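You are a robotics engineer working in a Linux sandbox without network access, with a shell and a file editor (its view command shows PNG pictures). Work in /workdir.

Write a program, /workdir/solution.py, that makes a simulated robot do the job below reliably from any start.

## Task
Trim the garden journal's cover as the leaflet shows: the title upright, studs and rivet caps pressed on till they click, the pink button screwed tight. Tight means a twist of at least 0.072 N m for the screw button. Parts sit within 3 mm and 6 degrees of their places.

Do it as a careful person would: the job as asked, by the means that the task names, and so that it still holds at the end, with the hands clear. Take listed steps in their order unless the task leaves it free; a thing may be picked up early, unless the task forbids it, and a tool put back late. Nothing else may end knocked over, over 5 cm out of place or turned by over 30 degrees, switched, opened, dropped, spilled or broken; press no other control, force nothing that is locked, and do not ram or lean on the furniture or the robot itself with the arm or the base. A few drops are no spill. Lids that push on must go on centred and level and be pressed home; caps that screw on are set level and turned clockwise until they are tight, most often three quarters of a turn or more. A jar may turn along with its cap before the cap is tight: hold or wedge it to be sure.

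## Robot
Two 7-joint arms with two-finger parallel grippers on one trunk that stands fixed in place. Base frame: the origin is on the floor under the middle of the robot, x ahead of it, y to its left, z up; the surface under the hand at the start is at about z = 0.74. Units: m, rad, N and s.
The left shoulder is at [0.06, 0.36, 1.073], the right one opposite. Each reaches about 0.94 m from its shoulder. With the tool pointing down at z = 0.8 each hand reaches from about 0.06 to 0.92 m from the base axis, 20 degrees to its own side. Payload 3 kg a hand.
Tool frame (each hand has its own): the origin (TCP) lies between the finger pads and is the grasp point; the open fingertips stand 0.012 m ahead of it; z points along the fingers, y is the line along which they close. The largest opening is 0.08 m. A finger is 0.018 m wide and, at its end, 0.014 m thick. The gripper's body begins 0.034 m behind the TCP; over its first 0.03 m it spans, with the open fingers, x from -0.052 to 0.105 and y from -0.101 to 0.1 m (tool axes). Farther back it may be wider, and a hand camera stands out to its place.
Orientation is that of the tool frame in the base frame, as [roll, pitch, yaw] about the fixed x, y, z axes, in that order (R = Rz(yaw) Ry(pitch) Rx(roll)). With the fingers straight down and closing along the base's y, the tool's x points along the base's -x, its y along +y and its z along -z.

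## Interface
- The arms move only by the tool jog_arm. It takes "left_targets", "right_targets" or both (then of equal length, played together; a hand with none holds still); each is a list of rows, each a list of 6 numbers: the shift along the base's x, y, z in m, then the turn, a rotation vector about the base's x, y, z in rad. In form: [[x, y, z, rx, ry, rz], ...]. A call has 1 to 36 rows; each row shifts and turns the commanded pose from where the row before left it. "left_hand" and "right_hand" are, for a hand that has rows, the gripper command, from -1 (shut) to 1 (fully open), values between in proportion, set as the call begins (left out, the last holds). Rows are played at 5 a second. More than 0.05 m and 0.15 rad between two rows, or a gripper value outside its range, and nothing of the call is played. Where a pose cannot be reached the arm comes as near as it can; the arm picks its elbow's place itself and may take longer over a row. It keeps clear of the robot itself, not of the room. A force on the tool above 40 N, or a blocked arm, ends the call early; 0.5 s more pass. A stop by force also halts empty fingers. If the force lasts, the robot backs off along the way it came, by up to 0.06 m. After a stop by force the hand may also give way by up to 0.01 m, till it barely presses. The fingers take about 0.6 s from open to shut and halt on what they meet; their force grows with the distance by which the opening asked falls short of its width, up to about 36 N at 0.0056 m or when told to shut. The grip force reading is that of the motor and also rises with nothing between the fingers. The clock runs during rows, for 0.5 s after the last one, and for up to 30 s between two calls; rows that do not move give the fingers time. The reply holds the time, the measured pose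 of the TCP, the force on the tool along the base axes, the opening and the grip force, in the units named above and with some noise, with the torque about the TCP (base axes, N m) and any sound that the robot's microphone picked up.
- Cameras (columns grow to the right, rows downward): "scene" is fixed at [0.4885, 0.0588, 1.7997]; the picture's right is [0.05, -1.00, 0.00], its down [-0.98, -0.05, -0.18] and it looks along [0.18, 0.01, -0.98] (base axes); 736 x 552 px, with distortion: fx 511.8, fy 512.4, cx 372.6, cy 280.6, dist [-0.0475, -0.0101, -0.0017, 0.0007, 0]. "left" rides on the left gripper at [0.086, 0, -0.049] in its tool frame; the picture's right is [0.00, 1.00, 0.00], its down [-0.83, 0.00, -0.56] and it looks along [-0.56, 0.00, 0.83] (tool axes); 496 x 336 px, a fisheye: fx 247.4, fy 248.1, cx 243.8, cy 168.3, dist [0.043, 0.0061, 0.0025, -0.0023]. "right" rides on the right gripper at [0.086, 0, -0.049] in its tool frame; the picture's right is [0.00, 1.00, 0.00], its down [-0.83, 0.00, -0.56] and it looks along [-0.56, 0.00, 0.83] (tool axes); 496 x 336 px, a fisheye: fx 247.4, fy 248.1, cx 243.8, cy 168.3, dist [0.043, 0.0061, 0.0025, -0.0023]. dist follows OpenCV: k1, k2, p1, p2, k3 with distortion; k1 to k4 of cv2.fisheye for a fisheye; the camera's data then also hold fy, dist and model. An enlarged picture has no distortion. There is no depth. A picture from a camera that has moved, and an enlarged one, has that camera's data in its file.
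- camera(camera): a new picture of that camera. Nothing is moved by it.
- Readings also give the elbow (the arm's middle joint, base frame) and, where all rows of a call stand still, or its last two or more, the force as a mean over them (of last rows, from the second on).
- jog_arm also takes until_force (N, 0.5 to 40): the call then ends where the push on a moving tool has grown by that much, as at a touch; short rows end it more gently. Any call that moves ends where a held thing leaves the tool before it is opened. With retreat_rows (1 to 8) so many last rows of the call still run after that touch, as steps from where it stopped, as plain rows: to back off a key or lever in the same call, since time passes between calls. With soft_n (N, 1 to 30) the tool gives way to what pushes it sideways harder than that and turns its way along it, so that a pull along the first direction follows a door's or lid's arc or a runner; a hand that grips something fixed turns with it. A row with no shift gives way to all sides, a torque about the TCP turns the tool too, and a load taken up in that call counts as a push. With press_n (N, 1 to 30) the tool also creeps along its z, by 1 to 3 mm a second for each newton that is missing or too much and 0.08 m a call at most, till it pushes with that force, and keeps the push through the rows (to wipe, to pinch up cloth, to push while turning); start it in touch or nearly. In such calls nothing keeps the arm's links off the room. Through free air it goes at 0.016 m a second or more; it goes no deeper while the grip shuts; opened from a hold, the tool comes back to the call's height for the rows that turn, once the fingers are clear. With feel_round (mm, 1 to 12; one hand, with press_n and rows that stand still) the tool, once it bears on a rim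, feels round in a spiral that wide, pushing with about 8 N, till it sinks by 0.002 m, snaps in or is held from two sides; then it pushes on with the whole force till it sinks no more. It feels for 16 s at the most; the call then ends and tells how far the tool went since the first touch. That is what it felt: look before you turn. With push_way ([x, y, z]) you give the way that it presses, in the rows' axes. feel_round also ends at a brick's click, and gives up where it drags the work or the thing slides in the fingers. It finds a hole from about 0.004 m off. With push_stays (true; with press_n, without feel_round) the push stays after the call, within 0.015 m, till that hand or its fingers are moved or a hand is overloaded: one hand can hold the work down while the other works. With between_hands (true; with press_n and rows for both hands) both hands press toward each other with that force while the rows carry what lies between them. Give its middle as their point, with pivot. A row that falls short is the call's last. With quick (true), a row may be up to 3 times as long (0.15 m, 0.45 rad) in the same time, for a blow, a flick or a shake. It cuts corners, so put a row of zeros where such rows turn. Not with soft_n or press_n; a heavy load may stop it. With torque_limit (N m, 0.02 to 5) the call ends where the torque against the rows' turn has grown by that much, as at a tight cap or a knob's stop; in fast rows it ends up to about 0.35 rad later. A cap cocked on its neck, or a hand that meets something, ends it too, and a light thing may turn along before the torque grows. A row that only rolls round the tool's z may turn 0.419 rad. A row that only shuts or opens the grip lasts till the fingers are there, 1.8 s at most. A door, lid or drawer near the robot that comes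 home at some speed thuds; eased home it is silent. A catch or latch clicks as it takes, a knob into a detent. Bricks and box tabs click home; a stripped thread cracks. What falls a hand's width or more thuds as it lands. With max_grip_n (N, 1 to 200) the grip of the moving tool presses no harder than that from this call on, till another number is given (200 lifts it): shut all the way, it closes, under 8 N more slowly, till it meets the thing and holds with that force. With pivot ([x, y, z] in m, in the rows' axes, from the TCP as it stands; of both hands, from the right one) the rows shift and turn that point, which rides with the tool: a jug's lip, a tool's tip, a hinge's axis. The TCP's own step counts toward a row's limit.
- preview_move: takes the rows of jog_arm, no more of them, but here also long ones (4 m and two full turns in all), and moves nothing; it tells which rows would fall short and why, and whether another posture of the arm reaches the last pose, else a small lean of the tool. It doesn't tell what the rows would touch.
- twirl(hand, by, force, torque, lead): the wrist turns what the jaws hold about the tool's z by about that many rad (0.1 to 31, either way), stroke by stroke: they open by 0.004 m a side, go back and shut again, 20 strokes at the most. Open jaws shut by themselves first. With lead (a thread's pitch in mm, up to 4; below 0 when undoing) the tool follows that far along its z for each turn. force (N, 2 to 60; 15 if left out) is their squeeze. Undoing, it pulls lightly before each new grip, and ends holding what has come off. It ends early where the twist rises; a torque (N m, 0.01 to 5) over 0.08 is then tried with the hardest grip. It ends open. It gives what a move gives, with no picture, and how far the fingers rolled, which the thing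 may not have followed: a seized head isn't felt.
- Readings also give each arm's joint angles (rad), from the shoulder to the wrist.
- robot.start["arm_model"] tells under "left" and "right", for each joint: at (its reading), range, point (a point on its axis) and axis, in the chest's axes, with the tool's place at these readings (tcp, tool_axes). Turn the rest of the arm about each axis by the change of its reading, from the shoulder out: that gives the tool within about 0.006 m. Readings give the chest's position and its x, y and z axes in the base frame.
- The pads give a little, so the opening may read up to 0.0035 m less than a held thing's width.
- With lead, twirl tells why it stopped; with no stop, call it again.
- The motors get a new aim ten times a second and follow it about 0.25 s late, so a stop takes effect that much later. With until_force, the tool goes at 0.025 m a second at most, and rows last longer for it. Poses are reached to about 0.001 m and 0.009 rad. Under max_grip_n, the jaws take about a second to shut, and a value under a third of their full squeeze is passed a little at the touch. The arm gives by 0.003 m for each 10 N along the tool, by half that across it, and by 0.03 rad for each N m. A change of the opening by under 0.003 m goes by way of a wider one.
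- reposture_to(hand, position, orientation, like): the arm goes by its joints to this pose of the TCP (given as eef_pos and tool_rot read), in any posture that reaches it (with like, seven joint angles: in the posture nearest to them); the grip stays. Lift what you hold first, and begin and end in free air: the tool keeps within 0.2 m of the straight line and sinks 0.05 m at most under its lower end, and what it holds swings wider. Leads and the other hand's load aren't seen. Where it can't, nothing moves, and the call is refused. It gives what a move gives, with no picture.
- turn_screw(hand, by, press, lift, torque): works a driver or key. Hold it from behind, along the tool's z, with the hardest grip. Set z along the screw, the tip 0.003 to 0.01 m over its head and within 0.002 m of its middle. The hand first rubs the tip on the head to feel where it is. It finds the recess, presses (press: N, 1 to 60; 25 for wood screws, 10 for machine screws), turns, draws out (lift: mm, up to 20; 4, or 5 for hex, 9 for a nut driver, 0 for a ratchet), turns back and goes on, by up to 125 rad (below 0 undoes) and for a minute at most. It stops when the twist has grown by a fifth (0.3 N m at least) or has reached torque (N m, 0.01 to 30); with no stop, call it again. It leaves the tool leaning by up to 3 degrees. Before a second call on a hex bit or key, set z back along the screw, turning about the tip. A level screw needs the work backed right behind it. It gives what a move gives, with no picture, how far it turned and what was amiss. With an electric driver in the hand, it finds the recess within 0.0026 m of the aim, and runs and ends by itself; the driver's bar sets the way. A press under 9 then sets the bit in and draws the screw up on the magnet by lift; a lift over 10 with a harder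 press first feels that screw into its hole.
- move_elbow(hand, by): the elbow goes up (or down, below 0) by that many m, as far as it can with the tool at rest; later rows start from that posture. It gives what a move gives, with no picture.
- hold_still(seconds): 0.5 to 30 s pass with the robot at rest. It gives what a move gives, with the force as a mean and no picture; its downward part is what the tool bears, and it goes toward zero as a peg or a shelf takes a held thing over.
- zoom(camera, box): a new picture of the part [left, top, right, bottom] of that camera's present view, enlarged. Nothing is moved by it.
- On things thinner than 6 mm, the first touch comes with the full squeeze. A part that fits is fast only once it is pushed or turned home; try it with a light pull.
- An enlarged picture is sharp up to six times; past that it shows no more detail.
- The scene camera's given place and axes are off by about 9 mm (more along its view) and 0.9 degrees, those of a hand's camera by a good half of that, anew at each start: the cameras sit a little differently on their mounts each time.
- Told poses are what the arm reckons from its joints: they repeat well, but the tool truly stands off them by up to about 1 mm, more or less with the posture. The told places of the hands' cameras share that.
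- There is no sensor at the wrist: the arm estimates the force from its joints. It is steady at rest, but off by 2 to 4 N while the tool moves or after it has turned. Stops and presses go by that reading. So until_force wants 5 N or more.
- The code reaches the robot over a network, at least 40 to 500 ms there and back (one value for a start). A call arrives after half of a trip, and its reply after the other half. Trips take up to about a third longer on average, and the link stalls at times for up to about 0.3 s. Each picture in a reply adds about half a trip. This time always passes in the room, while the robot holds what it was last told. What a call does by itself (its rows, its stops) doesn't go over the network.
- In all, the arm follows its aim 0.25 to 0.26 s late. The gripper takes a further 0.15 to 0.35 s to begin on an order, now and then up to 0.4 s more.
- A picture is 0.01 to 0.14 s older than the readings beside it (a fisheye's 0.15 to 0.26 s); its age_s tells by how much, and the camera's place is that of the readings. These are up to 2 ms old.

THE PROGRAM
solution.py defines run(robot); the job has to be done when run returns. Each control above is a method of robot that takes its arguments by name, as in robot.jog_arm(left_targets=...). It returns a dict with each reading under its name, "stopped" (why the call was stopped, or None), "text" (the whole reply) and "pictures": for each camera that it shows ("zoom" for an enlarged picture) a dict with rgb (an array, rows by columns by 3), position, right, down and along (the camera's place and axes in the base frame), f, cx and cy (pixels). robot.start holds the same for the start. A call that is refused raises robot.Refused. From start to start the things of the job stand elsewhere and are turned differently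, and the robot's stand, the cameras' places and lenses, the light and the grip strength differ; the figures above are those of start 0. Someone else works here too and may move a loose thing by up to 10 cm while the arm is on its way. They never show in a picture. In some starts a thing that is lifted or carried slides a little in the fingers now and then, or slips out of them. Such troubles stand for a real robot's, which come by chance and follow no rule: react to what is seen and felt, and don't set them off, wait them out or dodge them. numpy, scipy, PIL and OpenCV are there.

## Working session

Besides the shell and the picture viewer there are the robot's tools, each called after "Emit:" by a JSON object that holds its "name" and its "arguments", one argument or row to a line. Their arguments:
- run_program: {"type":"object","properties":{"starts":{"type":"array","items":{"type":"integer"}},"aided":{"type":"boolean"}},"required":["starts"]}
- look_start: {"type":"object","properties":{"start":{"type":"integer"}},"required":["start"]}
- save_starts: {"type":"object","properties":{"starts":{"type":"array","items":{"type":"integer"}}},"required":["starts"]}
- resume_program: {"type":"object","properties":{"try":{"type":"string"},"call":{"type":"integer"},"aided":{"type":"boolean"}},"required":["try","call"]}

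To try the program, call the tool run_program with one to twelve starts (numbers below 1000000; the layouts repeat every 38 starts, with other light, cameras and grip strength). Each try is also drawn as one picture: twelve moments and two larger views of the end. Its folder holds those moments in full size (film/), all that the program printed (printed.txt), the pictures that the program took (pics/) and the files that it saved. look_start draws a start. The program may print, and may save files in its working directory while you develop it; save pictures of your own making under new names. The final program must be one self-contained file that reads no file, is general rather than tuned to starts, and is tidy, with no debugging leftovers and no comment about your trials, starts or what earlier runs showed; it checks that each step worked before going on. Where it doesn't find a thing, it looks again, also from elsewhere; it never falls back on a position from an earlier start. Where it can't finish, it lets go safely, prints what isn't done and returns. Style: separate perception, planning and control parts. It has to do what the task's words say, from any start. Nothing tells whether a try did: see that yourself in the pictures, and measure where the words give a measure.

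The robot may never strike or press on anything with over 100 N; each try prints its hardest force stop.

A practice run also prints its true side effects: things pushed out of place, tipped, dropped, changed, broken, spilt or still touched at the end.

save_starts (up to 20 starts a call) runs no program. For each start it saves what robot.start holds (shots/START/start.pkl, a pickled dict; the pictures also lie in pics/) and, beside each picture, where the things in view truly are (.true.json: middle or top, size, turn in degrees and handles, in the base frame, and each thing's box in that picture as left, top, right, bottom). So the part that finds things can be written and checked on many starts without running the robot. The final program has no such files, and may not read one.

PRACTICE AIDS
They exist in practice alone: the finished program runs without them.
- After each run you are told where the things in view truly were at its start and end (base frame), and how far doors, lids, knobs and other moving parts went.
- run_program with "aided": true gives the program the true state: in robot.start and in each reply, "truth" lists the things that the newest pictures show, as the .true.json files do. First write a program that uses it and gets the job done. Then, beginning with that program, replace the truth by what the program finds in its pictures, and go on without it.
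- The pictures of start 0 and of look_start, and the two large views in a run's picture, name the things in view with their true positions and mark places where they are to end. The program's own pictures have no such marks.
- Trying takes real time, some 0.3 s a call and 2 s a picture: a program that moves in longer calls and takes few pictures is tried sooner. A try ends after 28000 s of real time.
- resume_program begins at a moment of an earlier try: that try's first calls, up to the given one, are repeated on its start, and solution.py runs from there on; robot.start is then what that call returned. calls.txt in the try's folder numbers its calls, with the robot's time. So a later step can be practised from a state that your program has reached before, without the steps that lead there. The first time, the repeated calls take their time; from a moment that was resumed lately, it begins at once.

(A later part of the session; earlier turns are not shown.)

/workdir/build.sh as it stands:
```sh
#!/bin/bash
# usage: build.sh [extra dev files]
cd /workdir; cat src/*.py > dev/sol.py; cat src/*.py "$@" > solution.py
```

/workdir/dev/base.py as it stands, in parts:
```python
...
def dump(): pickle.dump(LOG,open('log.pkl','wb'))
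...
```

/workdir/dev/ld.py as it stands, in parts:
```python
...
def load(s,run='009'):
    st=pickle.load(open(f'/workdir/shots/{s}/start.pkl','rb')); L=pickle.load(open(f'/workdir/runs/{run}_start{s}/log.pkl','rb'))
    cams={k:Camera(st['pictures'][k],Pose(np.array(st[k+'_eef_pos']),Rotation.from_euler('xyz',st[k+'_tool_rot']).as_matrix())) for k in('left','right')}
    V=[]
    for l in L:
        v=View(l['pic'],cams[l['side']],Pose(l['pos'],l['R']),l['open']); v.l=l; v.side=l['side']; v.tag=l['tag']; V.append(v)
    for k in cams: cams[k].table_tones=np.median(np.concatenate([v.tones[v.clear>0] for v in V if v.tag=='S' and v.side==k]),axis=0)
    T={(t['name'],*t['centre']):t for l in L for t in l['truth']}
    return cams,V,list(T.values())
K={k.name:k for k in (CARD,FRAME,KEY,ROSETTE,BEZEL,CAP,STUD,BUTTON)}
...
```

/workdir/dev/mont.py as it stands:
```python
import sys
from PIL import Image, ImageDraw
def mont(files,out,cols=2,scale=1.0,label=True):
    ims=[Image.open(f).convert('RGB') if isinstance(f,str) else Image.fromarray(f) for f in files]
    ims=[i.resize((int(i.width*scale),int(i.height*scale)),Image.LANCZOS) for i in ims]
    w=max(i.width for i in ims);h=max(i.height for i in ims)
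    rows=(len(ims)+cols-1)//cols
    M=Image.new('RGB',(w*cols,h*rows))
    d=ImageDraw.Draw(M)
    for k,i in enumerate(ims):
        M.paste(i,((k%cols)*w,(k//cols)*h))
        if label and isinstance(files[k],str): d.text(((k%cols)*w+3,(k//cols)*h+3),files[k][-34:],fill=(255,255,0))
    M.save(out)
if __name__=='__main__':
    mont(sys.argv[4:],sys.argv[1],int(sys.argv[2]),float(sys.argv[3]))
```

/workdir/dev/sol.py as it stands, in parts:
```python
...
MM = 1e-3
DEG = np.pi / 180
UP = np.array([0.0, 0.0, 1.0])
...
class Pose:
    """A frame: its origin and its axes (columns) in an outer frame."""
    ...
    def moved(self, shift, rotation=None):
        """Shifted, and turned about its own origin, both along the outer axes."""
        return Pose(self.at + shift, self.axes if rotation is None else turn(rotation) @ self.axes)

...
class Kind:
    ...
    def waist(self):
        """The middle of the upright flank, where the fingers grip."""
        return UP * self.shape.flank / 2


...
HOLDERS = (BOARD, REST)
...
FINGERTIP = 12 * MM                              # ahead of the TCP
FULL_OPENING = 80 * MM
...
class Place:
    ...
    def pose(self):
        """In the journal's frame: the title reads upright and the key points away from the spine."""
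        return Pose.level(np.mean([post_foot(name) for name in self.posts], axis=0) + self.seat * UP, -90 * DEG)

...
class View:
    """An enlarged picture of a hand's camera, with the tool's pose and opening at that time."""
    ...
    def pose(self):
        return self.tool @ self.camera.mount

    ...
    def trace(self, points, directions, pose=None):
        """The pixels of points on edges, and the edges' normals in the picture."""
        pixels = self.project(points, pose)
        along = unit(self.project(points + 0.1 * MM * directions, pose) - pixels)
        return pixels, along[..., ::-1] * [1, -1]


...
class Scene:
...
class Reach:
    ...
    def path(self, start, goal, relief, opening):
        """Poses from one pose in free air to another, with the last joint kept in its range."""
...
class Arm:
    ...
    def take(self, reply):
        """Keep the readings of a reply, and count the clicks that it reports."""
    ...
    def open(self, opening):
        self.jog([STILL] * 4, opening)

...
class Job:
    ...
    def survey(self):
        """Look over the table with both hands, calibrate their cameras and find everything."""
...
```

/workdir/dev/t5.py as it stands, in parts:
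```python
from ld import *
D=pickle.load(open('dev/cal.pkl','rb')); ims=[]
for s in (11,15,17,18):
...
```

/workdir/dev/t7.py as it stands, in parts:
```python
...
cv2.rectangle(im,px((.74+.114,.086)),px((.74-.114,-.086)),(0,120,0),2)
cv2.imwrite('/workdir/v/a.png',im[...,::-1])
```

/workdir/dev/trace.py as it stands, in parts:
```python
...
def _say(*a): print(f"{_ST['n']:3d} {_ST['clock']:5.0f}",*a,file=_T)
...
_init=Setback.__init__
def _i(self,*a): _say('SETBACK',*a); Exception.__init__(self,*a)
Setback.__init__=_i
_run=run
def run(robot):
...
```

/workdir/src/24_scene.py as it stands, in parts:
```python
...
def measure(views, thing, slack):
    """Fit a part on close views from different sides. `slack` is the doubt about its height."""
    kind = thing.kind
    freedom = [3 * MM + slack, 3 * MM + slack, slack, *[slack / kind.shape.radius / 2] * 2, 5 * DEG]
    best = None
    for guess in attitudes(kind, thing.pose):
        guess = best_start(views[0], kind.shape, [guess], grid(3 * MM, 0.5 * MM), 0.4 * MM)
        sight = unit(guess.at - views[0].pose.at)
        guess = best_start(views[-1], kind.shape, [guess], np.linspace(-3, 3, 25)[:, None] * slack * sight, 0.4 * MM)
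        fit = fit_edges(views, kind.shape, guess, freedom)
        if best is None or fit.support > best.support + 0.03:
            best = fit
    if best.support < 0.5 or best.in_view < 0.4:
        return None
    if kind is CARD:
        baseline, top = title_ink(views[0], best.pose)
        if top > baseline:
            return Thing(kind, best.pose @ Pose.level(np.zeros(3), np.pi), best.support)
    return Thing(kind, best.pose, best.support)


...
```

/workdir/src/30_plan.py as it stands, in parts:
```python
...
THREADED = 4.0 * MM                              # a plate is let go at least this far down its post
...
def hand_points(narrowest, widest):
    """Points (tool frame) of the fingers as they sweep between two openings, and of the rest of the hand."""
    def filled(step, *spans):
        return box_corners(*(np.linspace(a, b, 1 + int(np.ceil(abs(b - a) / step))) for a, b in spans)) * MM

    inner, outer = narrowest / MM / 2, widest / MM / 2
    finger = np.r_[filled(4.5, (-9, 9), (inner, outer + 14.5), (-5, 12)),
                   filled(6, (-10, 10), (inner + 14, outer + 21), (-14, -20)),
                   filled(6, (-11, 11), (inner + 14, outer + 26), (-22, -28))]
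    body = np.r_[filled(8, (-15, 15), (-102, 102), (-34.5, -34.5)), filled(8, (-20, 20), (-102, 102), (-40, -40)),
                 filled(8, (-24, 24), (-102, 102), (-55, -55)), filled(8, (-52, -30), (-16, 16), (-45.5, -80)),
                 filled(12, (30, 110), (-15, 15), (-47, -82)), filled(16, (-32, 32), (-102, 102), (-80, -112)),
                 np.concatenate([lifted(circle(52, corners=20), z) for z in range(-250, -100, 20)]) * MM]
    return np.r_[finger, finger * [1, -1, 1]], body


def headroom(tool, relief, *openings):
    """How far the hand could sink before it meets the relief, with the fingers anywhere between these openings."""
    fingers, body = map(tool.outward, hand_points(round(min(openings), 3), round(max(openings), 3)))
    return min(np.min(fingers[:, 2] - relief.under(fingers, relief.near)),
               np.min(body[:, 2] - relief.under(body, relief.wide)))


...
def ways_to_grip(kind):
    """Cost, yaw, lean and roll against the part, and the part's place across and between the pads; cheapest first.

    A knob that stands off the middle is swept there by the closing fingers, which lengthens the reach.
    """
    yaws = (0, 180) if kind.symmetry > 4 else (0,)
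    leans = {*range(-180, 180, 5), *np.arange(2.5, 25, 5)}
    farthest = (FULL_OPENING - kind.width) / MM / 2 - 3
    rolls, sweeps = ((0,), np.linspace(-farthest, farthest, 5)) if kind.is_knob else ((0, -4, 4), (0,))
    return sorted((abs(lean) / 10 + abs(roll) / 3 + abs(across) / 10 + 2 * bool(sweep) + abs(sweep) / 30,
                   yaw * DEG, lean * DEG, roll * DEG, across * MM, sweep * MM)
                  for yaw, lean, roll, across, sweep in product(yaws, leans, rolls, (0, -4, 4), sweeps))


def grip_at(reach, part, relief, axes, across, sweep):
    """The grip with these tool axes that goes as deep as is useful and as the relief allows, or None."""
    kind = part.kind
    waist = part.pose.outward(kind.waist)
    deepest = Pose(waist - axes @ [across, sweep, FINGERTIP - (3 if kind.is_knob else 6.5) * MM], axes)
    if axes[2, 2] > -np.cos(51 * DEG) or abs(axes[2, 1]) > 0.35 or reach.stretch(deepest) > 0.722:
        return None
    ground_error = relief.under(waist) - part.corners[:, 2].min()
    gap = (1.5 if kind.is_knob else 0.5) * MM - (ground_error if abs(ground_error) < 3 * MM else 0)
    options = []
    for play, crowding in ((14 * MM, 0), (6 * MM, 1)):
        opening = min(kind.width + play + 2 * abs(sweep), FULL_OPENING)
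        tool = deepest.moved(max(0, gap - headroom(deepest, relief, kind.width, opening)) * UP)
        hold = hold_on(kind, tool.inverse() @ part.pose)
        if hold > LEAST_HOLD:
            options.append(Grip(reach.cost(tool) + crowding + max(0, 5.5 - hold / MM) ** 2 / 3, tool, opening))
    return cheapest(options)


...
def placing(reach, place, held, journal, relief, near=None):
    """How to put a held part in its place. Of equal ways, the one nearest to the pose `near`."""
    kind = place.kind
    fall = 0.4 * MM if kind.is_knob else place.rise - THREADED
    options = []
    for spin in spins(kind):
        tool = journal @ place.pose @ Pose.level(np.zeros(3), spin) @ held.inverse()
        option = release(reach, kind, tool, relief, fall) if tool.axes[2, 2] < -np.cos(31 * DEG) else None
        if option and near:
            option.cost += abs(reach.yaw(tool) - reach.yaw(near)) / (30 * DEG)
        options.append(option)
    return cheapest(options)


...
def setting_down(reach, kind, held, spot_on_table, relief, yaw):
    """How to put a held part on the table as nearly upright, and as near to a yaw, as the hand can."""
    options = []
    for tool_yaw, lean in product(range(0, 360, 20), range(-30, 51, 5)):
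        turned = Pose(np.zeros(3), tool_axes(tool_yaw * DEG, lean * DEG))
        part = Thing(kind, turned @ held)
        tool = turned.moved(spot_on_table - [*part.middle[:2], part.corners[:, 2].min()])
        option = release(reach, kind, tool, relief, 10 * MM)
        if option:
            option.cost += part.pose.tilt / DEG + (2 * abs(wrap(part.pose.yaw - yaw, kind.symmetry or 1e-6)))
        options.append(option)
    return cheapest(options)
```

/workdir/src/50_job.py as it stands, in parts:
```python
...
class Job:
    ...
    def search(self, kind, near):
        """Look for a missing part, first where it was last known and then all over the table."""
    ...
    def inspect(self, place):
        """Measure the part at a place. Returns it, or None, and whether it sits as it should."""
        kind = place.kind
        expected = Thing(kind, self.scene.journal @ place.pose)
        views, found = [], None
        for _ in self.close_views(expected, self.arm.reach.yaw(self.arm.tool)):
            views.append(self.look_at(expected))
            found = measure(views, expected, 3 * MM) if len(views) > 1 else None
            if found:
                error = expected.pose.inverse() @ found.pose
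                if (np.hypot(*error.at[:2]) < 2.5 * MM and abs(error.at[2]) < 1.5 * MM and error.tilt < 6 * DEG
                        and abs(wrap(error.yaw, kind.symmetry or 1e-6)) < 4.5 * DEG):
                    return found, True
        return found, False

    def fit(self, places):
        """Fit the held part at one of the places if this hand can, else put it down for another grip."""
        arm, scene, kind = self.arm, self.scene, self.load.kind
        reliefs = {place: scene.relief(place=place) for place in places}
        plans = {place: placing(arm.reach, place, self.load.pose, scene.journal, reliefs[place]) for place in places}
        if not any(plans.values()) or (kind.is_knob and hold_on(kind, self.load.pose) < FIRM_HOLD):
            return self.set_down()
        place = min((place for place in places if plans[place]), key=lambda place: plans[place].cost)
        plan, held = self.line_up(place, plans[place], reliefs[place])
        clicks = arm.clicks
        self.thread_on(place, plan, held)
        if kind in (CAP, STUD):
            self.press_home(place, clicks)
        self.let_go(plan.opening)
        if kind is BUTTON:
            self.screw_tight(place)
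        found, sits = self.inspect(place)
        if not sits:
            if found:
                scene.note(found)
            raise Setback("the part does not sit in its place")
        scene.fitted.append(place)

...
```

```bash
cd /workdir; grep -v -e '> use' -e '> examine' -e 'things' runs/018_start14/trace.txt | sed 's/  */ /g' | cut -c1-170 | sed -n '10,100p'
```

```text
 55 147 measure_in_hand -> P[ 1.7 -0.1 5.9] y180.0 t177.8 ERR [-0.1 0.7 0.4] yaw -0.1 tilt 0/1
 56 149 feel_to [left 0.7968] -> 1.499e-05 @[738.8 144.1 796.8] F[2.1, -1.2, -0.9] 
 62 159 measure -> <card P[738.9 145.4 782.1] y-90.2 t0.5 s0.92> ERR [-0.1 0.4 0.5] yaw -0.2 tilt 1/0
 67 166 measure -> <frame P[694.9 360.4 757. ] y92.7 t0.2 s0.89> ERR [-0.1 0.4 -0.2] yaw -0.3 tilt 0/0
 67 166 > pick [<grip c0.5 P[694.9 360.4 764.3] y92.7 t179.8 o46>]
 72 177 feel_to [left 0.7643 0.005] -> 0.0003768 @[693.8 359.8 764.7] F[0.0, 3.3, -0.6] 
 75 182 > line_up [label frame (label, spine side and label, open side) <grip c0.4 P[739. 145.6 795.8] y90.2 t179.7 o42>]
 77 185 journal P[679.6 146.1 782.7] y0.0 t0.0 5
 81 190 measure_in_hand -> P[1.6 0.1 7. ] y0.2 t179.6 ERR [-0.5 0.8 0.3] yaw 0.1 tilt 0/0
 84 196 feel_to [left 0.7957] -> 0.0001558 @[738.9 144.2 795.9] F[-1.6, 0.8, -0.8] 
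 90 205 measure -> <frame P[738.8 145.1 785.1] y-90.1 t0.4 s0.60> ERR [-0.2 0.1 -0.1] yaw -0.1 tilt 0/0
 95 213 measure -> <charm P[683.2 4.3 756.3] y-66.7 t1.3 s0.64> ERR [ 0.2 -0. -0.2] yaw 0.3 tilt 1/0
 95 213 > pick [<grip c1.0 P[683. 4.2 764.3] y113.3 t178.7 o35>]
 98 221 feel_to [left 0.7643 0.005] -> 0.0002537 @[683.1 3.7 764.6] F[0.7, 0.7, -0.1] 
101 226 > line_up [key charm (key) <grip c0.9 P[626.6 169.9 795.5] y90.2 t179.8 o31>]
103 229 journal P[680.2 145.8 782.7] y-0.1 t0.0 6
105 231 measure_in_hand -> P[1.1 0.1 7.3] y179.7 t179.3 ERR [ 0.3 0.8 -0.1] yaw 0.4 tilt 1/2
107 235 feel_to [left 0.7957] -> 3.831e-05 @[627.5 168.8 795.7] F[-0.4, -1.6, 1.3] 
113 245 measure -> <charm P[627.5 169.2 780.4] y-90.4 t0.8 s0.67> ERR [ 0.3 -0.2 -0.8] yaw -0.4 tilt 1/0
115 250 measure -> <charm P[627.4 169.1 780.3] y-90.2 t0.7 s0.66> ERR [ 0.3 -0.2 -0.9] yaw -0.2 tilt 1/0
115 250 inspect -> [<charm P[627.4 169.1 780.3] y-90.2 t0.7 s0.66> False] 
115 250 SETBACK the part does not sit in its place
121 264 SETBACK it is not where it was seen
121 264 > search [key charm]
128 283 measure -> <charm P[627.6 169.4 781.4] y-90.2 t1.4 s0.69> ERR [ 0.4 0. -0.1] yaw -0.2 tilt 1/0
128 283 > pick [<grip c3.2 P[627.4 169.4 796. ] y89.8 t178.6 o35>]
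133 293 ! stopped in row 5 (left hand): the force on the tool changed by as much as was asked; the commanded pose now lies on the row's line
133 293 feel_to [left 0.793 0.005] -> 0.002127 @[626.9 170.1 795.1] F[-0.6, 2.3, 1.6] 
136 297 > line_up [key charm (key) <grip c0.0 P[627.3 170.8 796.4] y90.1 t179.6 o31>]
138 299 journal P[680.2 146. 782.7] y-0.1 t0.0 4
140 301 measure_in_hand -> P[ 0.2 0.1 12.8] y179.6 t179.3 ERR [0.2 1.1 0.1] yaw -0.5 tilt 1/2
143 307 feel_to [left 0.7958] -> 6.036e-05 @[626.8 170.2 795.7] F[0.4, 1.1, -1.0] 
149 317 measure -> <charm P[627.1 169.6 780.9] y-90.1 t0.8 s0.70> ERR [-0. 0.2 -0.4] yaw -0.1 tilt 1/0
151 322 measure -> <charm P[627. 169.5 780.6] y-90.0 t0.6 s0.66> ERR [ 0. 0.1 -0.7] yaw 0.0 tilt 1/0
151 322 inspect -> [<charm P[627. 169.5 780.6] y-90.0 t0.6 s0.66> False] 
151 322 SETBACK the part does not sit in its place
157 336 SETBACK it is not where it was seen
157 336 > search [key charm]
164 355 measure -> <charm P[626.9 170. 781.4] y-90.0 t1.3 s0.67> ERR [-0.1 0.6 -0.1] yaw -0.0 tilt 1/0
164 355 > pick [<grip c3.1 P[626.7 170. 795.9] y90.0 t178.7 o35>]
167 362 ! stopped in row 5 (left hand): the force on the tool changed by as much as was asked; the commanded pose now lies on the row's line
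167 362 feel_to [left 0.7929 0.005] -> 0.001883 @[626.9 170.1 794.8] F[-0.4, 0.2, 3.1] 
170 367 > line_up [key charm (key) <grip c0.0 P[627.3 170.9 796.2] y90.0 t179.7 o31>]
172 368 journal P[680.3 145.9 782.8] y-0.1 t0.0 5
176 374 measure_in_hand -> P[ 0.4 0.1 12.4] y-179.7 t179.6 ERR [ 0.5 1.3 -0. ] yaw -0.3 tilt 0/1
180 381 feel_to [left 0.7956] -> 0.0002091 @[626.5 169.6 795.8] F[-1.7, 0.6, -1.1] 
186 390 measure -> <charm P[627. 169. 781.4] y-90.3 t1.0 s0.66> ERR [-0.2 0.6 -0.1] yaw -0.3 tilt 1/0
192 406 measure -> <cap P[ 586.1 -268.2 739.9] y-1.0 t3.0 s0.92> ERR [-0.8 -1. 0.4] yaw 0.0 tilt 3/0
192 406 > pick [<grip c0.6 P[ 586.2 -268. 753.4] y-120.0 t180.0 o26>]
195 416 feel_to [right 0.7534 0.005] -> 0.0001933 @[ 586.1 -267.5 753.6] F[0.3, -0.3, 1.6] 
198 420 > line_up [rivet cap (key) <grip c0.6 P[627.4 169.6 801.1] y-79.6 t179.9 o22>]
200 425 journal P[680.7 144.2 782.6] y-0.2 t0.0 3
202 427 measure_in_hand -> P[ 1. 0. 12.9] y-119.7 t177.8 ERR [ 0.3 -1.4 0.3] yaw -0.0 tilt 2/0
205 432 feel_to [right 0.8005] -> 0.001347 @[628.1 170.2 801.8] F[-2.0, -1.0, 0.1] 
206 435 ! heard: snap
206 435 press [right 20] -> None @[628. 170.5 799.9] F[-11.5, -10.2, 20.0] 
213 447 measure -> <cap P[627.8 169.3 795.1] y-179.3 t176.5 s0.82> ERR [ 1. -1. -2.4] yaw 0.0 tilt 177/0
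215 453 measure -> <cap P[627.9 169. 787.4] y-1.7 t2.6 s0.82> ERR [ 1. -0.8 0.8] yaw -0.0 tilt 3/0
220 465 measure -> <cap P[ 738.3 -129.6 739.7] y-1.7 t4.0 s0.88> ERR [ 0.5 -1.3 0.2] yaw -0.0 tilt 4/0
220 465 > pick [<grip c2.5 P[ 737.3 -131.3 755.1] y-120.0 t165.0 o26>]
223 476 feel_to [right 0.7551 0.005] -> 0.0007946 @[ 737. -131.8 754.3] F[-0.4, 0.9, 1.0] 
226 481 > line_up [rivet cap (label, open side) <grip c0.4 P[737.8 107.3 804.3] y-140.6 t165.0 o22>]
228 484 journal P[680.8 144.6 782.5] y-0.0 t0.0 3
232 489 measure_in_hand -> P[ 1.2 -0. 14.8] y-119.2 t163.9 ERR [ 0.1 -1.2 0.6] yaw 0.0 tilt 1/0
234 493 feel_to [right 0.8041] -> 0.0009455 @[737.8 107.9 805. ] F[-1.6, 1.2, 0.5] 
235 495 ! heard: snap
235 495 press [right 20] -> None @[738. 108. 803.7] F[-12.9, -5.5, 20.0] 
242 508 measure -> <cap P[740.4 109.5 789.2] y-0.4 t1.8 s0.95> ERR [ 0.3 -1.3 -0.3] yaw 0.0 tilt 2/0
248 528 measure -> <cap P[550.5 57. 739.5] y-0.1 t1.8 s0.97> ERR [ 0.4 -0.2 0. ] yaw -0.0 tilt 2/0
248 528 > pick [<grip c0.0 P[550.4 56.8 753. ] y70.0 t180.0 o26>]
251 537 feel_to [left 0.753 0.005] -> 0.0002924 @[551. 56.1 753.3] F[-2.5, 0.4, 3.0] 
254 542 > line_up [rivet cap (label, spine side) <grip c0.0 P[740.1 180. 802.7] y119.9 t179.8 o22>]
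256 545 journal P[680.4 146.2 782.7] y-0.1 t0.0 2
260 550 measure_in_hand -> P[ 0.9 0. 12.8] y69.6 t179.4 ERR [-0.2 -0.8 -0.6] yaw -0.0 tilt 0/1
262 554 feel_to [left 0.8025] -> 0.0002943 @[739.9 180. 802.8] F[1.3, -1.5, 1.0] 
263 556 ! heard: snap
263 556 press [left 20] -> None @[740.2 179.6 801.2] F[-6.3, 2.2, 18.5] 
270 568 measure -> <cap P[739.3 181.2 789. ] y-0.8 t6.0 s0.85> ERR [-0.3 -0.1 -0.5] yaw -0.0 tilt 6/0
272 574 measure -> <cap P[739.7 180.9 797.1] y-179.6 t177.3 s0.84> ERR [-0.3 0.1 -3.4] yaw -0.0 tilt 177/0
272 574 inspect -> [<cap P[739.7 180.9 797.1] y-179.6 t177.3 s0.84> False] 
272 574 SETBACK the part does not sit in its place
277 586 measure -> <cap P[739.4 181.3 789.3] y-0.1 t3.3 s0.92> ERR [-0.3 0. -0.2] yaw -0.0 tilt 3/0
277 586 > pick [<grip c0.0 P[739.7 181. 802.9] y120.0 t180.0 o26>]
280 594 feel_to [left 0.8029 0.005] -> 7.817e-05 @[739.6 180.7 802.8] F[-1.3, 0.7, -1.0] 
283 599 ! heard: pop
283 599 > line_up [rivet cap (label, spine side) <grip c0.0 P[740.1 180.5 803.2] y120.0 t179.9 o22>]
285 601 journal P[679.9 146.8 782.6] y-0.1 t0.0 2
288 604 measure_in_hand -> P[ 0.6 -0. 13.7] y120.2 t179.4 ERR [-0.4 0.2 -0.3] yaw 0.0 tilt 1/1
289 607 feel_to [left 0.8033] -> 0.0007274 @[739.8 180.9 804. ] F[-1.0, 0.7, 1.9] 
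290 609 ! heard: snap
290 609 press [left 20] -> None @[739.8 180.8 802.7] F[-8.4, 3.0, 20.1] 
```

```bash
cd /workdir; grep -v -e '> use' -e '> examine' -e 'things' -e 'journal P' -e '0.005\]' runs/018_start14/trace.txt | sed 's/  */ /g' | cut -c1-150 | awk '$1>295' | head -75
```

```text
297 621 measure -> <cap P[739.4 181.4 788.7] y-0.2 t5.2 s0.79> ERR [-0.2 0.2 -0.8] yaw 0.0 tilt 5/0
302 630 measure -> <rosette P[621.4 391.9 756.1] y2.6 t0.9 s0.82> ERR [ 0.4 -0.1 -0.9] yaw -0.4 tilt 1/0
302 630 > pick [<grip c1.1 P[621.3 391.9 763.6] y152.6 t179.1 o68>]
308 643 > line_up [lace rosette (screw) <grip c1.2 P[678.6 147.5 795.5] y150.0 t179.8 o64>]
312 649 measure_in_hand -> P[0. 0.1 5.8] y150.3 t179.3 ERR [-1.1 0.2 0.7] yaw -0.5 tilt 0/1
314 651 measure_in_hand -> P[0. 0.1 5.9] y150.4 t179.3 ERR [-1.1 0.7 0.6] yaw 0.0 tilt 1/1
315 654 feel_to [left 0.7955] -> 7.217e-05 @[679.9 146.6 795.4] F[0.7, -0.8, 0.4] 
321 663 measure -> <rosette P[680.2 146.1 781.8] y-89.9 t0.8 s0.86> ERR [-0.8 0.1 -0.2] yaw 0.1 tilt 1/0
326 672 measure -> <bezel P[625. 309.1 756.6] y1.3 t0.2 s0.85> ERR [-0. 0.1 -0.4] yaw 0.0 tilt 0/0
326 672 > pick [<grip c0.9 P[625. 309.1 765.1] y125.8 t179.8 o48>]
332 685 > line_up [copper bezel (screw) <grip c0.8 P[680.2 146.3 799.4] y119.9 t179.8 o44>]
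337 691 measure_in_hand -> P[0.9 0.1 7.8] y38.3 t179.2 ERR [-0.5 -0.1 0.6] yaw 0.0 tilt 1/1
339 696 feel_to [left 0.7998] -> 0.0006915 @[680.5 146.4 799.1] F[0.5, -1.0, 0.4] 
345 705 measure -> <bezel P[680.3 146.9 785.7] y-89.7 t0.5 s0.77> ERR [ 0.3 -0.1 -0.4] yaw -0.0 tilt 0/0
350 714 measure -> <button P[571.3 -84.5 739.7] y-1.3 t2.4 s0.93> ERR [ 0.1 -0.3 -0.3] yaw 0.0 tilt 2/0
350 714 > pick [<grip c0.3 P[571.1 -84.3 753.9] y90.0 t180.0 o38>]
358 731 > line_up [screw button (screw) <grip c0.0 P[680.8 145.8 806.9] y120.1 t179.9 o34>]
363 738 measure_in_hand -> P[ 1.1 0.1 13.2] y89.7 t177.0 ERR [-0.2 0.6 -0.3] yaw 0.0 tilt 3/0
365 740 measure_in_hand -> P[ 1.2 0.1 13.1] y89.8 t176.8 ERR [-0.3 1.1 0.9] yaw 0.0 tilt 0/3
366 742 ! stopped in row 6 (left hand): the force on the tool changed by as much as was asked; the commanded pose now lies on the row's line
366 742 feel_to [left 0.8061] -> 0.003454 @[681.3 145.4 809.6] F[-0.3, 1.1, 2.6] 
368 746 > screw_tight [screw button (screw)]
371 794 ! fingers rolled: 12.566
371 794 twirl [left 12.57 0.11] -> False @[679.4 145.6 807.1] F[-1.6, -1.5, -0.8] 
374 850 ! fingers rolled: 12.566
374 850 twirl [left 12.57 0.11] -> False @[679.3 147.2 807. ] F[-2.5, 0.2, -0.4] 
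376 912 ! fingers rolled: 11.711
376 912 ! stopped: the twist at the wrist rose to the torque asked for
376 912 twirl [left 12.57 0.11] -> True @[678.9 146.2 806.6] F[-1.3, 0.4, 1.9] 
377 926 ! fingers rolled: 0.035
377 926 ! stopped: the twist at the wrist rose to the torque asked for
377 926 twirl [left 1 0.11] -> True @[678.8 146.4 806.5] F[-2.8, -0.4, 0.5] 
383 935 measure -> <button P[679.6 146.1 791.9] y-0.0 t1.0 s0.97> ERR [ 0.7 0.2 -0.1] yaw -0.0 tilt 1/0
389 952 measure -> <stud P[ 633.8 -179.6 739.6] y-0.2 t2.6 s0.81> ERR [-0.2 -0.9 -0.4] yaw 0.0 tilt 3/0
389 952 > pick [<grip c0.3 P[ 633.8 -179.9 753.1] y-120.0 t180.0 o34>]
396 968 > line_up [corner stud (foot, open side) <grip c0.3 P[606.8 90.3 795.4] y-99.6 t179.6 o30>]
401 975 measure_in_hand -> P[-0.2 -0. 12.6] y-119.9 t178.6 ERR [ 0.3 -0.8 0.2] yaw 0.0 tilt 1/0
401 975 SETBACK the part cannot be fitted as it lies in the fingers
402 977 > set_down []
412 996 measure -> <stud P[606.5 -32.9 740.1] y-0.1 t2.7 s0.84> ERR [ 0.4 -1.2 0. ] yaw -0.0 tilt 3/0
412 996 > pick [<grip c0.3 P[606.4 -33.2 753.5] y-100.0 t180.0 o34>]
420 1013 > line_up [corner stud (foot, open side) <grip c0.4 P[605.3 91.3 795.2] y-130.8 t179.6 o30>]
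424 1018 measure_in_hand -> P[-0.2 -0. 12.3] y-101.5 t179.7 ERR [-0.2 -1.6 0.4] yaw 0.0 tilt 0/0
424 1018 SETBACK the part cannot be fitted as it lies in the fingers
425 1020 > set_down []
435 1038 measure -> <stud P[580.3 -20. 740.3] y0.2 t1.6 s0.87> ERR [ 0.4 -2.1 0.3] yaw 0.0 tilt 2/0
435 1038 > pick [<grip c0.3 P[580.4 -20.1 753.8] y-100.0 t180.0 o34>]
443 1056 > line_up [corner stud (foot, open side) <grip c0.3 P[605.7 91.4 796.9] y-99.9 t179.9 o30>]
449 1064 measure_in_hand -> P[ 0. 0. 14.1] y-100.2 t179.6 ERR [ 0.3 -2.2 0.2] yaw 0.0 tilt 0/0
452 1069 ! heard: snap
452 1069 ! stopped in row 4 (right hand): the force on the tool changed by as much as was asked; the commanded pose now lies on the row's lin
452 1069 feel_to [right 0.7963] -> 0.001784 @[605.4 90.8 798.1] F[-1.5, -0.2, 0.3] 
453 1070 feel_to [right 0.7963] -> 0.001084 @[606.1 91. 797.4] F[0.4, -0.7, -4.7] 
454 1073 press [right 20] -> None @[605.9 91.2 796.1] F[-9.8, -10.5, 20.2] 
461 1085 measure -> <stud P[606.4 90.9 790.1] y179.9 t172.8 s0.87> ERR [ 0.4 -1.4 -3.9] yaw -0.0 tilt 173/0
463 1091 measure -> <stud P[606.2 91. 789.7] y-179.6 t171.0 s0.81> ERR [ 0.2 -1.1 -4.2] yaw 0.0 tilt 171/0
463 1091 inspect -> [<stud P[606.2 91. 789.7] y-179.6 t171.0 s0.81> False] 
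463 1091 SETBACK the part does not sit in its place
469 1108 measure -> <stud P[418.8 1.1 747.2] y178.9 t173.4 s0.78> ERR [-0.2 -0.6 -4.7] yaw 0.0 tilt 173/0
469 1108 > pick [<grip c18.9 P[418.9 -3.4 757.1] y91.4 t131.6 o34>]
476 1128 > set_down []
486 1148 measure -> <stud P[419.8 21.5 745. ] y0.4 t0.9 s0.74> ERR [-0.3 0.5 5. ] yaw 0.0 tilt 1/172
486 1148 > pick [<grip c0.0 P[419.7 21.5 758. ] y90.0 t180.0 o34>]
493 1165 > line_up [corner stud (foot, spine side) <grip c0.0 P[607.1 199.4 796.3] y120.0 t179.9 o30>]
498 1172 measure_in_hand -> P[ 1.5 0. 13. ] y90.7 t178.7 ERR [-1.7 0.8 5.1] yaw 0.0 tilt 1/171
501 1177 ! stopped in row 3 (left hand): the force on the tool changed by as much as was asked; the commanded pose now lies on the row's line
501 1177 feel_to [left 0.796] -> 0.008546 @[607.2 200.2 804.5] F[1.2, 0.9, -0.4] 
502 1178 ! stopped in row 2 (left hand): the force on the tool changed by as much as was asked; the commanded pose now lies on the row's line
502 1178 feel_to [left 0.796] -> 0.008546 @[607.2 200.2 804.5] F[-1.5, 0.1, 1.5] 
503 1190 ! the left tool went since the first touch: [0.0036, -0.0004, 0.0005]
503 1190 ! stopped in row 8 (left hand): it sank and bears again, or is held from two sides; the commanded pose is now the measured one
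503 1190 press [left 10] {'feel_round': 3} -> stopped in row 8 (left hand): it sank and bears again, or is held from two sides; the comm @[610.9 199.6
504 1190 measure_in_hand -> P[ 1.4 0. 13.7] y90.2 t176.0 ERR [-0.5 1.3 5.2] yaw -0.0 tilt 3/179
504 1190 SETBACK the part does not go onto its post
505 1192 > set_down []
```

```bash
cd /workdir; cat > dev/rp.py <<'E'
from ld import *
import glob,os
K.update({k.name:k for k in HOLDERS})
class Run:
    """views and truth of a traced run; view(n) is call n"""
    def __init__(s,name):
        s.dir=glob.glob(f'/workdir/runs/{name}')[0]; s.L=pickle.load(open(s.dir+'/log.pkl','rb')); s.start=s.L[0][2]; s.n=0; s.Refused=KeyError
        s.job=Job(s); f=s.dir+'/cal.pkl'
        if not os.path.exists(f):
            s.job.survey(); pickle.dump(([(a.camera.mount.at,a.camera.mount.axes,a.camera.table_tones,s.job.journals[a].at,s.job.journals[a].axes) for a in s.job.arms],s.job.scene.leaflet),open(f,'wb'))
        c,leaf=pickle.load(open(f,'rb'))
        for a,x in zip(s.job.arms,c): a.camera.mount=Pose(*x[:2]); a.camera.table_tones=x[2]; s.job.journals[a]=Pose(*x[3:5])
        s.scene=Scene(s.job.journals[s.job.arms[0]],leaf); s.arms={a.side:a for a in s.job.arms}
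    def reply(s,n):
        r=dict(s.L[n][2]); r['pictures']={c:{**p,'rgb':cv2.imdecode(p['rgb'],1)} for c,p in r['pictures'].items()}; return r
    def __getattr__(s,name):
        def call(**k):
            s.n+=1; assert s.L[s.n][0]==name,(s.n,name); return s.reply(s.n)
        return call
    def zooms(s,a=0,b=99999): return [n for n in range(a,min(b+1,len(s.L))) if s.L[n][0]=='zoom']
    def view(s,n):
        a=s.arms[s.L[n][1]['camera']]; r=a.take(s.reply(n)); v=View(r['pictures']['zoom'],a.camera,a.tool,a.opening); v.truth=r.get('truth'); v.n=n; return v
def show(ims,cols=4,scale=.6): mont([i.rgb if isinstance(i,View) else i for i in ims],'/workdir/v/a.png',cols,scale)
E
cd dev; python3 - <<'E'
from rp import *
R=Run('018_start14')
ns=R.zooms(115,121)+R.zooms(456,463)+R.zooms(467,469)+R.zooms(483,486)+[498]
print(ns); show([R.view(n) for n in ns])
E
```

```text
[115, 117, 119, 121, 459, 461, 463, 467, 469, 483, 484, 486, 498]
```

View /workdir/v/a.png

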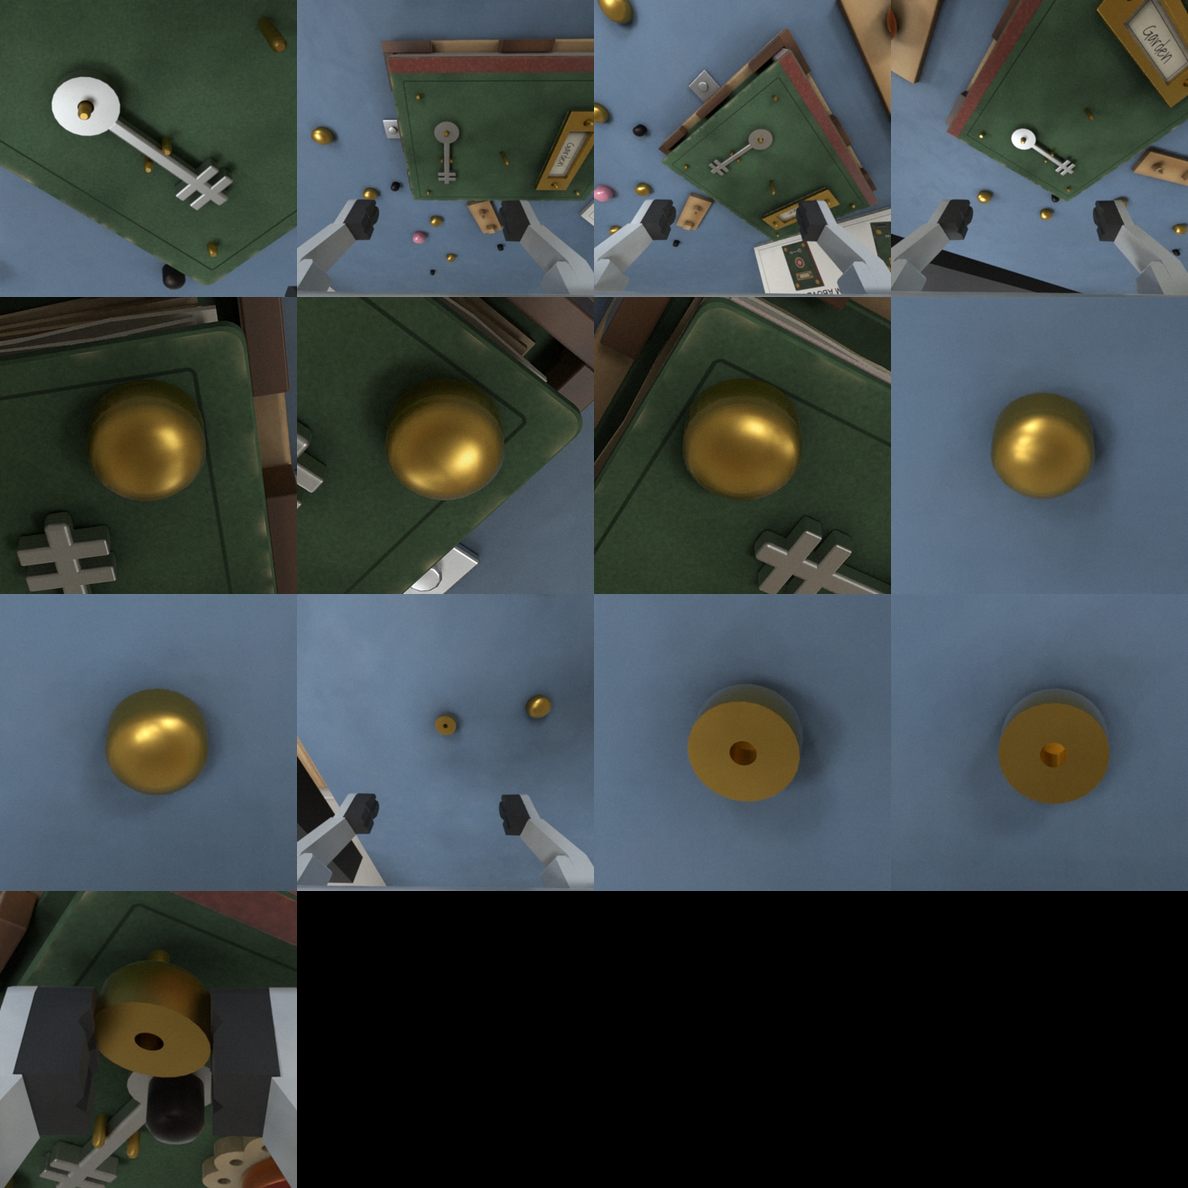

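```bash
cd /workdir/dev; python3 - <<'E'
from rp import *
R=Run('018_start14')
for n in range(470,487):
    name,k,r=R.L[n]; t=[(np.array(x['centre'])*1e3,x['tilt'],x['foot_top_z']) for x in r.get('truth') or [] if 'stud' in x['name'] and x['centre'][0]<.45]
    s='left' if 'left_eef_pos' in r and r['left_eef_pos'][1]<.2 else 'right'
    ax=Rotation.from_euler('xyz',r[s+'_tool_rot']).as_matrix()
    print(n,name,np.array(r[s+'_eef_pos'])*1e3,round(np.arcsin(ax[2,0])/DEG),r[s+'_opening'],t)
print(R.L[460][2]['truth'][0])
E
```

```text
470 jog_arm [419.   -3.7 838.6] 49 0.035 [(array([419.,   1., 746.]), 0, [0.74, 0.752])]
471 jog_arm [418.9  -4.2 780.7] 49 0.035 [(array([419.,   1., 746.]), 0, [0.74, 0.752])]
472 jog_arm [419.3  -3.3 780. ] 48 0.035 [(array([419.,   1., 746.]), 0, [0.74, 0.752])]
473 jog_arm [419.1  -2.9 757. ] 48 0.035 [(array([419.,   1., 746.]), 0, [0.74, 0.752])]Traceback (most recent call last):
  File "<stdin>", line 6, in <module>
KeyError: 'right_tool_rot'
```

```bash
cd /workdir/dev; python3 - <<'E'
from rp import *
R=Run('018_start14')
print(R.L[474][2].keys(), R.L[474][2]['text'][:300])
for n in range(475,487):
    name,k,r=R.L[n]; t=[(np.array(x['centre'])*1e3,x['tilt'],x['foot_top_z']) for x in r.get('truth') or [] if 'stud' in x['name'] and x['centre'][0]<.45]
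    if name=='zoom': print(n,t); continue
    s='left'
    ax=Rotation.from_euler('xyz',r[s+'_tool_rot']).as_matrix()
    print(n,name,np.array(r[s+'_eef_pos'])*1e3,round(np.arcsin(ax[2,0])/DEG),r[s+'_opening'],t)
print(R.L[460][2]['truth'][0]); print(R.L[480][2]['text'])
E
```

```text
dict_keys(['stopped', 'text', '4.26 times; it has an f, cx and cy of its own', 'truth', 'pictures']) 4.26 times; it has an f, cx and cy of its own
475 jog_arm [419.1  -2.9 757. ] 48 0.0197 [(array([419.,   1., 746.]), 0, [0.74, 0.752])]
476 jog_arm [418.9  -2.6 770.6] 48 0.0197 [(array([419.,   1., 760.]), 0, [0.754, 0.766])]
477 jog_arm [417.8  14.1 838.3] -30 0.0197 [(array([419.,   4., 832.]), 78, [0.819, 0.846])]
478 jog_arm [417.9  14.6 782.8] -30 0.0197 [(array([420.,   5., 777.]), 78, [0.764, 0.79])]
479 jog_arm [418.2  14.1 757.4] -30 0.0197 [(array([420.,   4., 752.]), 78, [0.738, 0.765])]
480 jog_arm [418.2  14.1 757.5] -30 0.0306 [(array([420.,  21., 746.]), 172, [0.738, 0.754])]
481 jog_arm [417.6  14.4 838.3] -30 0.0306 [(array([420.,  21., 746.]), 172, [0.738, 0.754])]
482 jog_arm [416.    7.1 839.2] 0 0.0796 [(array([420.,  21., 746.]), 172, [0.738, 0.754])]
483 [(array([420.,  21., 746.]), 172, [0.738, 0.754])]
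484 [(array([420.,  21., 746.]), 172, [0.738, 0.754])]
485 jog_arm [412.4   1.1 839.2] 0 0.0796 [(array([420.,  21., 746.]), 172, [0.738, 0.754])]
486 [(array([420.,  21., 746.]), 172, [0.738, 0.754])]
{'name': 'title card', 'centre': [0.739, 0.146, 0.783], 'size': [0.084, 0.028, 0.003], 'yaw': -90.0, 'tilt': 0, 'foot_top_z': [0.782, 0.785]}
clock: 1138.1
left_eef_pos: [0.4182, 0.0141, 0.7575]
left_tool_rot: [-3.138, 0.527, 1.749]
left_ft_force: [-1.6, -0.2, 1.9]
left_mean force: [-1.8, -0.09, 1.52]
left_torque: [0.37, -0.18, 0.0]
left_opening: 0.0306
left_grip_force: 0.1
left_joint angles: [0.026, 0.71, 0.517, 2.513, -0.363, -0.325, -0.646]
left_elbow: [0.3189, 0.312, 1.266]
right_eef_pos: [0.3812, -0.5301, 1.0231]
right_tool_rot: [3.142, -0.002, -3.138]
right_ft_force: [3.4, 0.0, 0.4]
right_mean force: [3.09, -0.63, 0.37]
right_torque: [-0.12, 0.3, -0.06]
right_opening: 0.0799
right_grip_force: 0.0
right_joint angles: [0.407, -0.771, -0.862, 2.674, -0.628, 1.122, 0.014]
right_elbow: [-0.082, -0.49, 1.337]
left joints allow a turn about the tool's z of: [4.014, -4.363]
chest position: [-0.0, -0.0, 1.0729]
chest axes: [[1.0, 0.0, 0.0], [0.0, 1.0, 0.0], [0.0, 0.0, 1.0]]
```

```bash
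cd /workdir; python3 - <<'E'
p='src/30_plan.py'; s=open(p).read()
s=s.replace("filled(12, (30, 110), (-15, 15), (-47, -82)), filled(16, (-32, 32), (-102, 102), (-80, -112)),","filled(10, (30, 88), (-15, 15), (-47, -57)), filled(12, (75, 110), (-15, 15), (-61, -82)),\n                 filled(16, (-32, 32), (-102, 102), (-80, -112)),")
s=s.replace("return sorted((abs(lean) / 10 +","return sorted((max(lean / 10, -lean / 8) +")
s=s.replace("""    gap = (1.5 if kind.is_knob else 0.5) * MM - (ground_error if abs(ground_error) < 3 * MM else 0)
    options = []
    for play, crowding in ((14 * MM, 0), (6 * MM, 1)):
        opening = min(kind.width + play + 2 * abs(sweep), FULL_OPENING)
        tool = deepest.moved(max(0, gap - headroom(deepest, relief, kind.width, opening)) * UP)
""","""    ground_error *= abs(ground_error) < 3 * MM
    options = []
    for play, gap, crowding in ((14 * MM, 2.3 * MM, 0), (14 * MM, 0.5 * MM, 1), (6 * MM, 2.3 * MM, 1), (6 * MM, 0.5 * MM, 2)):
        opening = min(kind.width + play + 2 * abs(sweep), FULL_OPENING)
        tool = deepest.moved(max(0, gap - ground_error - headroom(deepest, relief, kind.width, opening)) * UP)
""")
s=s.replace("FINGERTIP - (3 if kind.is_knob else 6.5) * MM","FINGERTIP - (kind.waist[2] - 2.3 * MM if kind.is_knob else 6.5 * MM)")
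s=s.replace("""    deepest = Pose(waist - axes @ [across, sweep, FINGERTIP - (kind.waist[2] - 2.3 * MM if kind.is_knob else 6.5 * MM)], axes)
""","""    depth = kind.waist[2] - 2.3 * MM if kind.is_knob and part.pose.tilt < 1 else 6.5 * MM
    deepest = Pose(waist - axes @ [across, sweep, FINGERTIP - depth], axes)
""")
s=s.replace("fall = 0.4 * MM if kind.is_knob else place.rise - THREADED","fall = (0 if kind.is_knob else place.rise - THREADED) + (1.5 * MM if near else 0)")
s=s.replace("product(range(0, 360, 20), range(-30, 51, 5))","product(range(0, 360, 20), np.arange(-35, 51, 2.5))")
s=s.replace("""            option.cost += part.pose.tilt / DEG + (2""","""            tilt = part.pose.tilt / DEG
            option.cost += (tilt if tilt < 45 else 45 + abs(tilt - 90)) + (2""")
open(p,'w').write(s)

p='src/24_scene.py'; s=open(p).read()
s=s.replace("fit.support > best.support + 0.03","fit.support > best.support + (0.25 if kind.is_knob else 0.03)")
open(p,'w').write(s)

p='src/50_job.py'; s=open(p).read()
s=s.replace("abs(error.at[2]) < 1.5 * MM and error.tilt < 6 * DEG","-4 * MM < error.at[2] < 2 * MM and np.sin(error.tilt) * kind.shape.radius < 3 * MM")
s=s.replace("plans = {place: placing(arm.reach, place, self.load.pose, scene.journal, reliefs[place]) for place in places}","plans = {place: placing(arm.reach, place, self.load.pose, scene.journal, reliefs[place], arm.tool) for place in places}")
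open(p,'w').write(s)
p='dev/trace.py'; s=open(p).read()
s=s.replace("def _i(self,*a): _say('SETBACK',*a); Exception.__init__(self,*a)","""def _i(self,*a):
    _say('SETBACK',*a); Exception.__init__(self,*a); _ST['sb']=_ST.get('sb',0)+1
    if _ST['sb']>globals().get('MAXSB',6): raise SystemExit""")
open(p,'w').write(s)
E
./build.sh dev/trace.py
cat > dev/sm.py <<'E'
"""summary of traced runs: python3 dev/sm.py 019"""
import sys,glob,re
for d in sorted(glob.glob(f'/workdir/runs/{sys.argv[1]}_*'),key=lambda d:int(d.split('start')[1])):
    try: L=open(d+'/trace.txt').read().splitlines()
    except OSError: print(d,'no trace'); continue
    P=open(d+'/printed.txt').read().strip().splitlines()
    print('==',d.split('/')[-1],'snaps',sum('snap' in l for l in L),'picks',sum('> pick' in l for l in L),' '.join(L[-1].split()[:4])[:22],'|',P[-1][:70] if P else '')
    for l in L:
        if re.search('SETBACK|> search|> set_down|feel_round|> rake|heard: (?!snap)|passed its|left the|reach|blocked',l): print('   ',re.sub(' +',' ',l)[:150])
E
```

```text
(no output)
```

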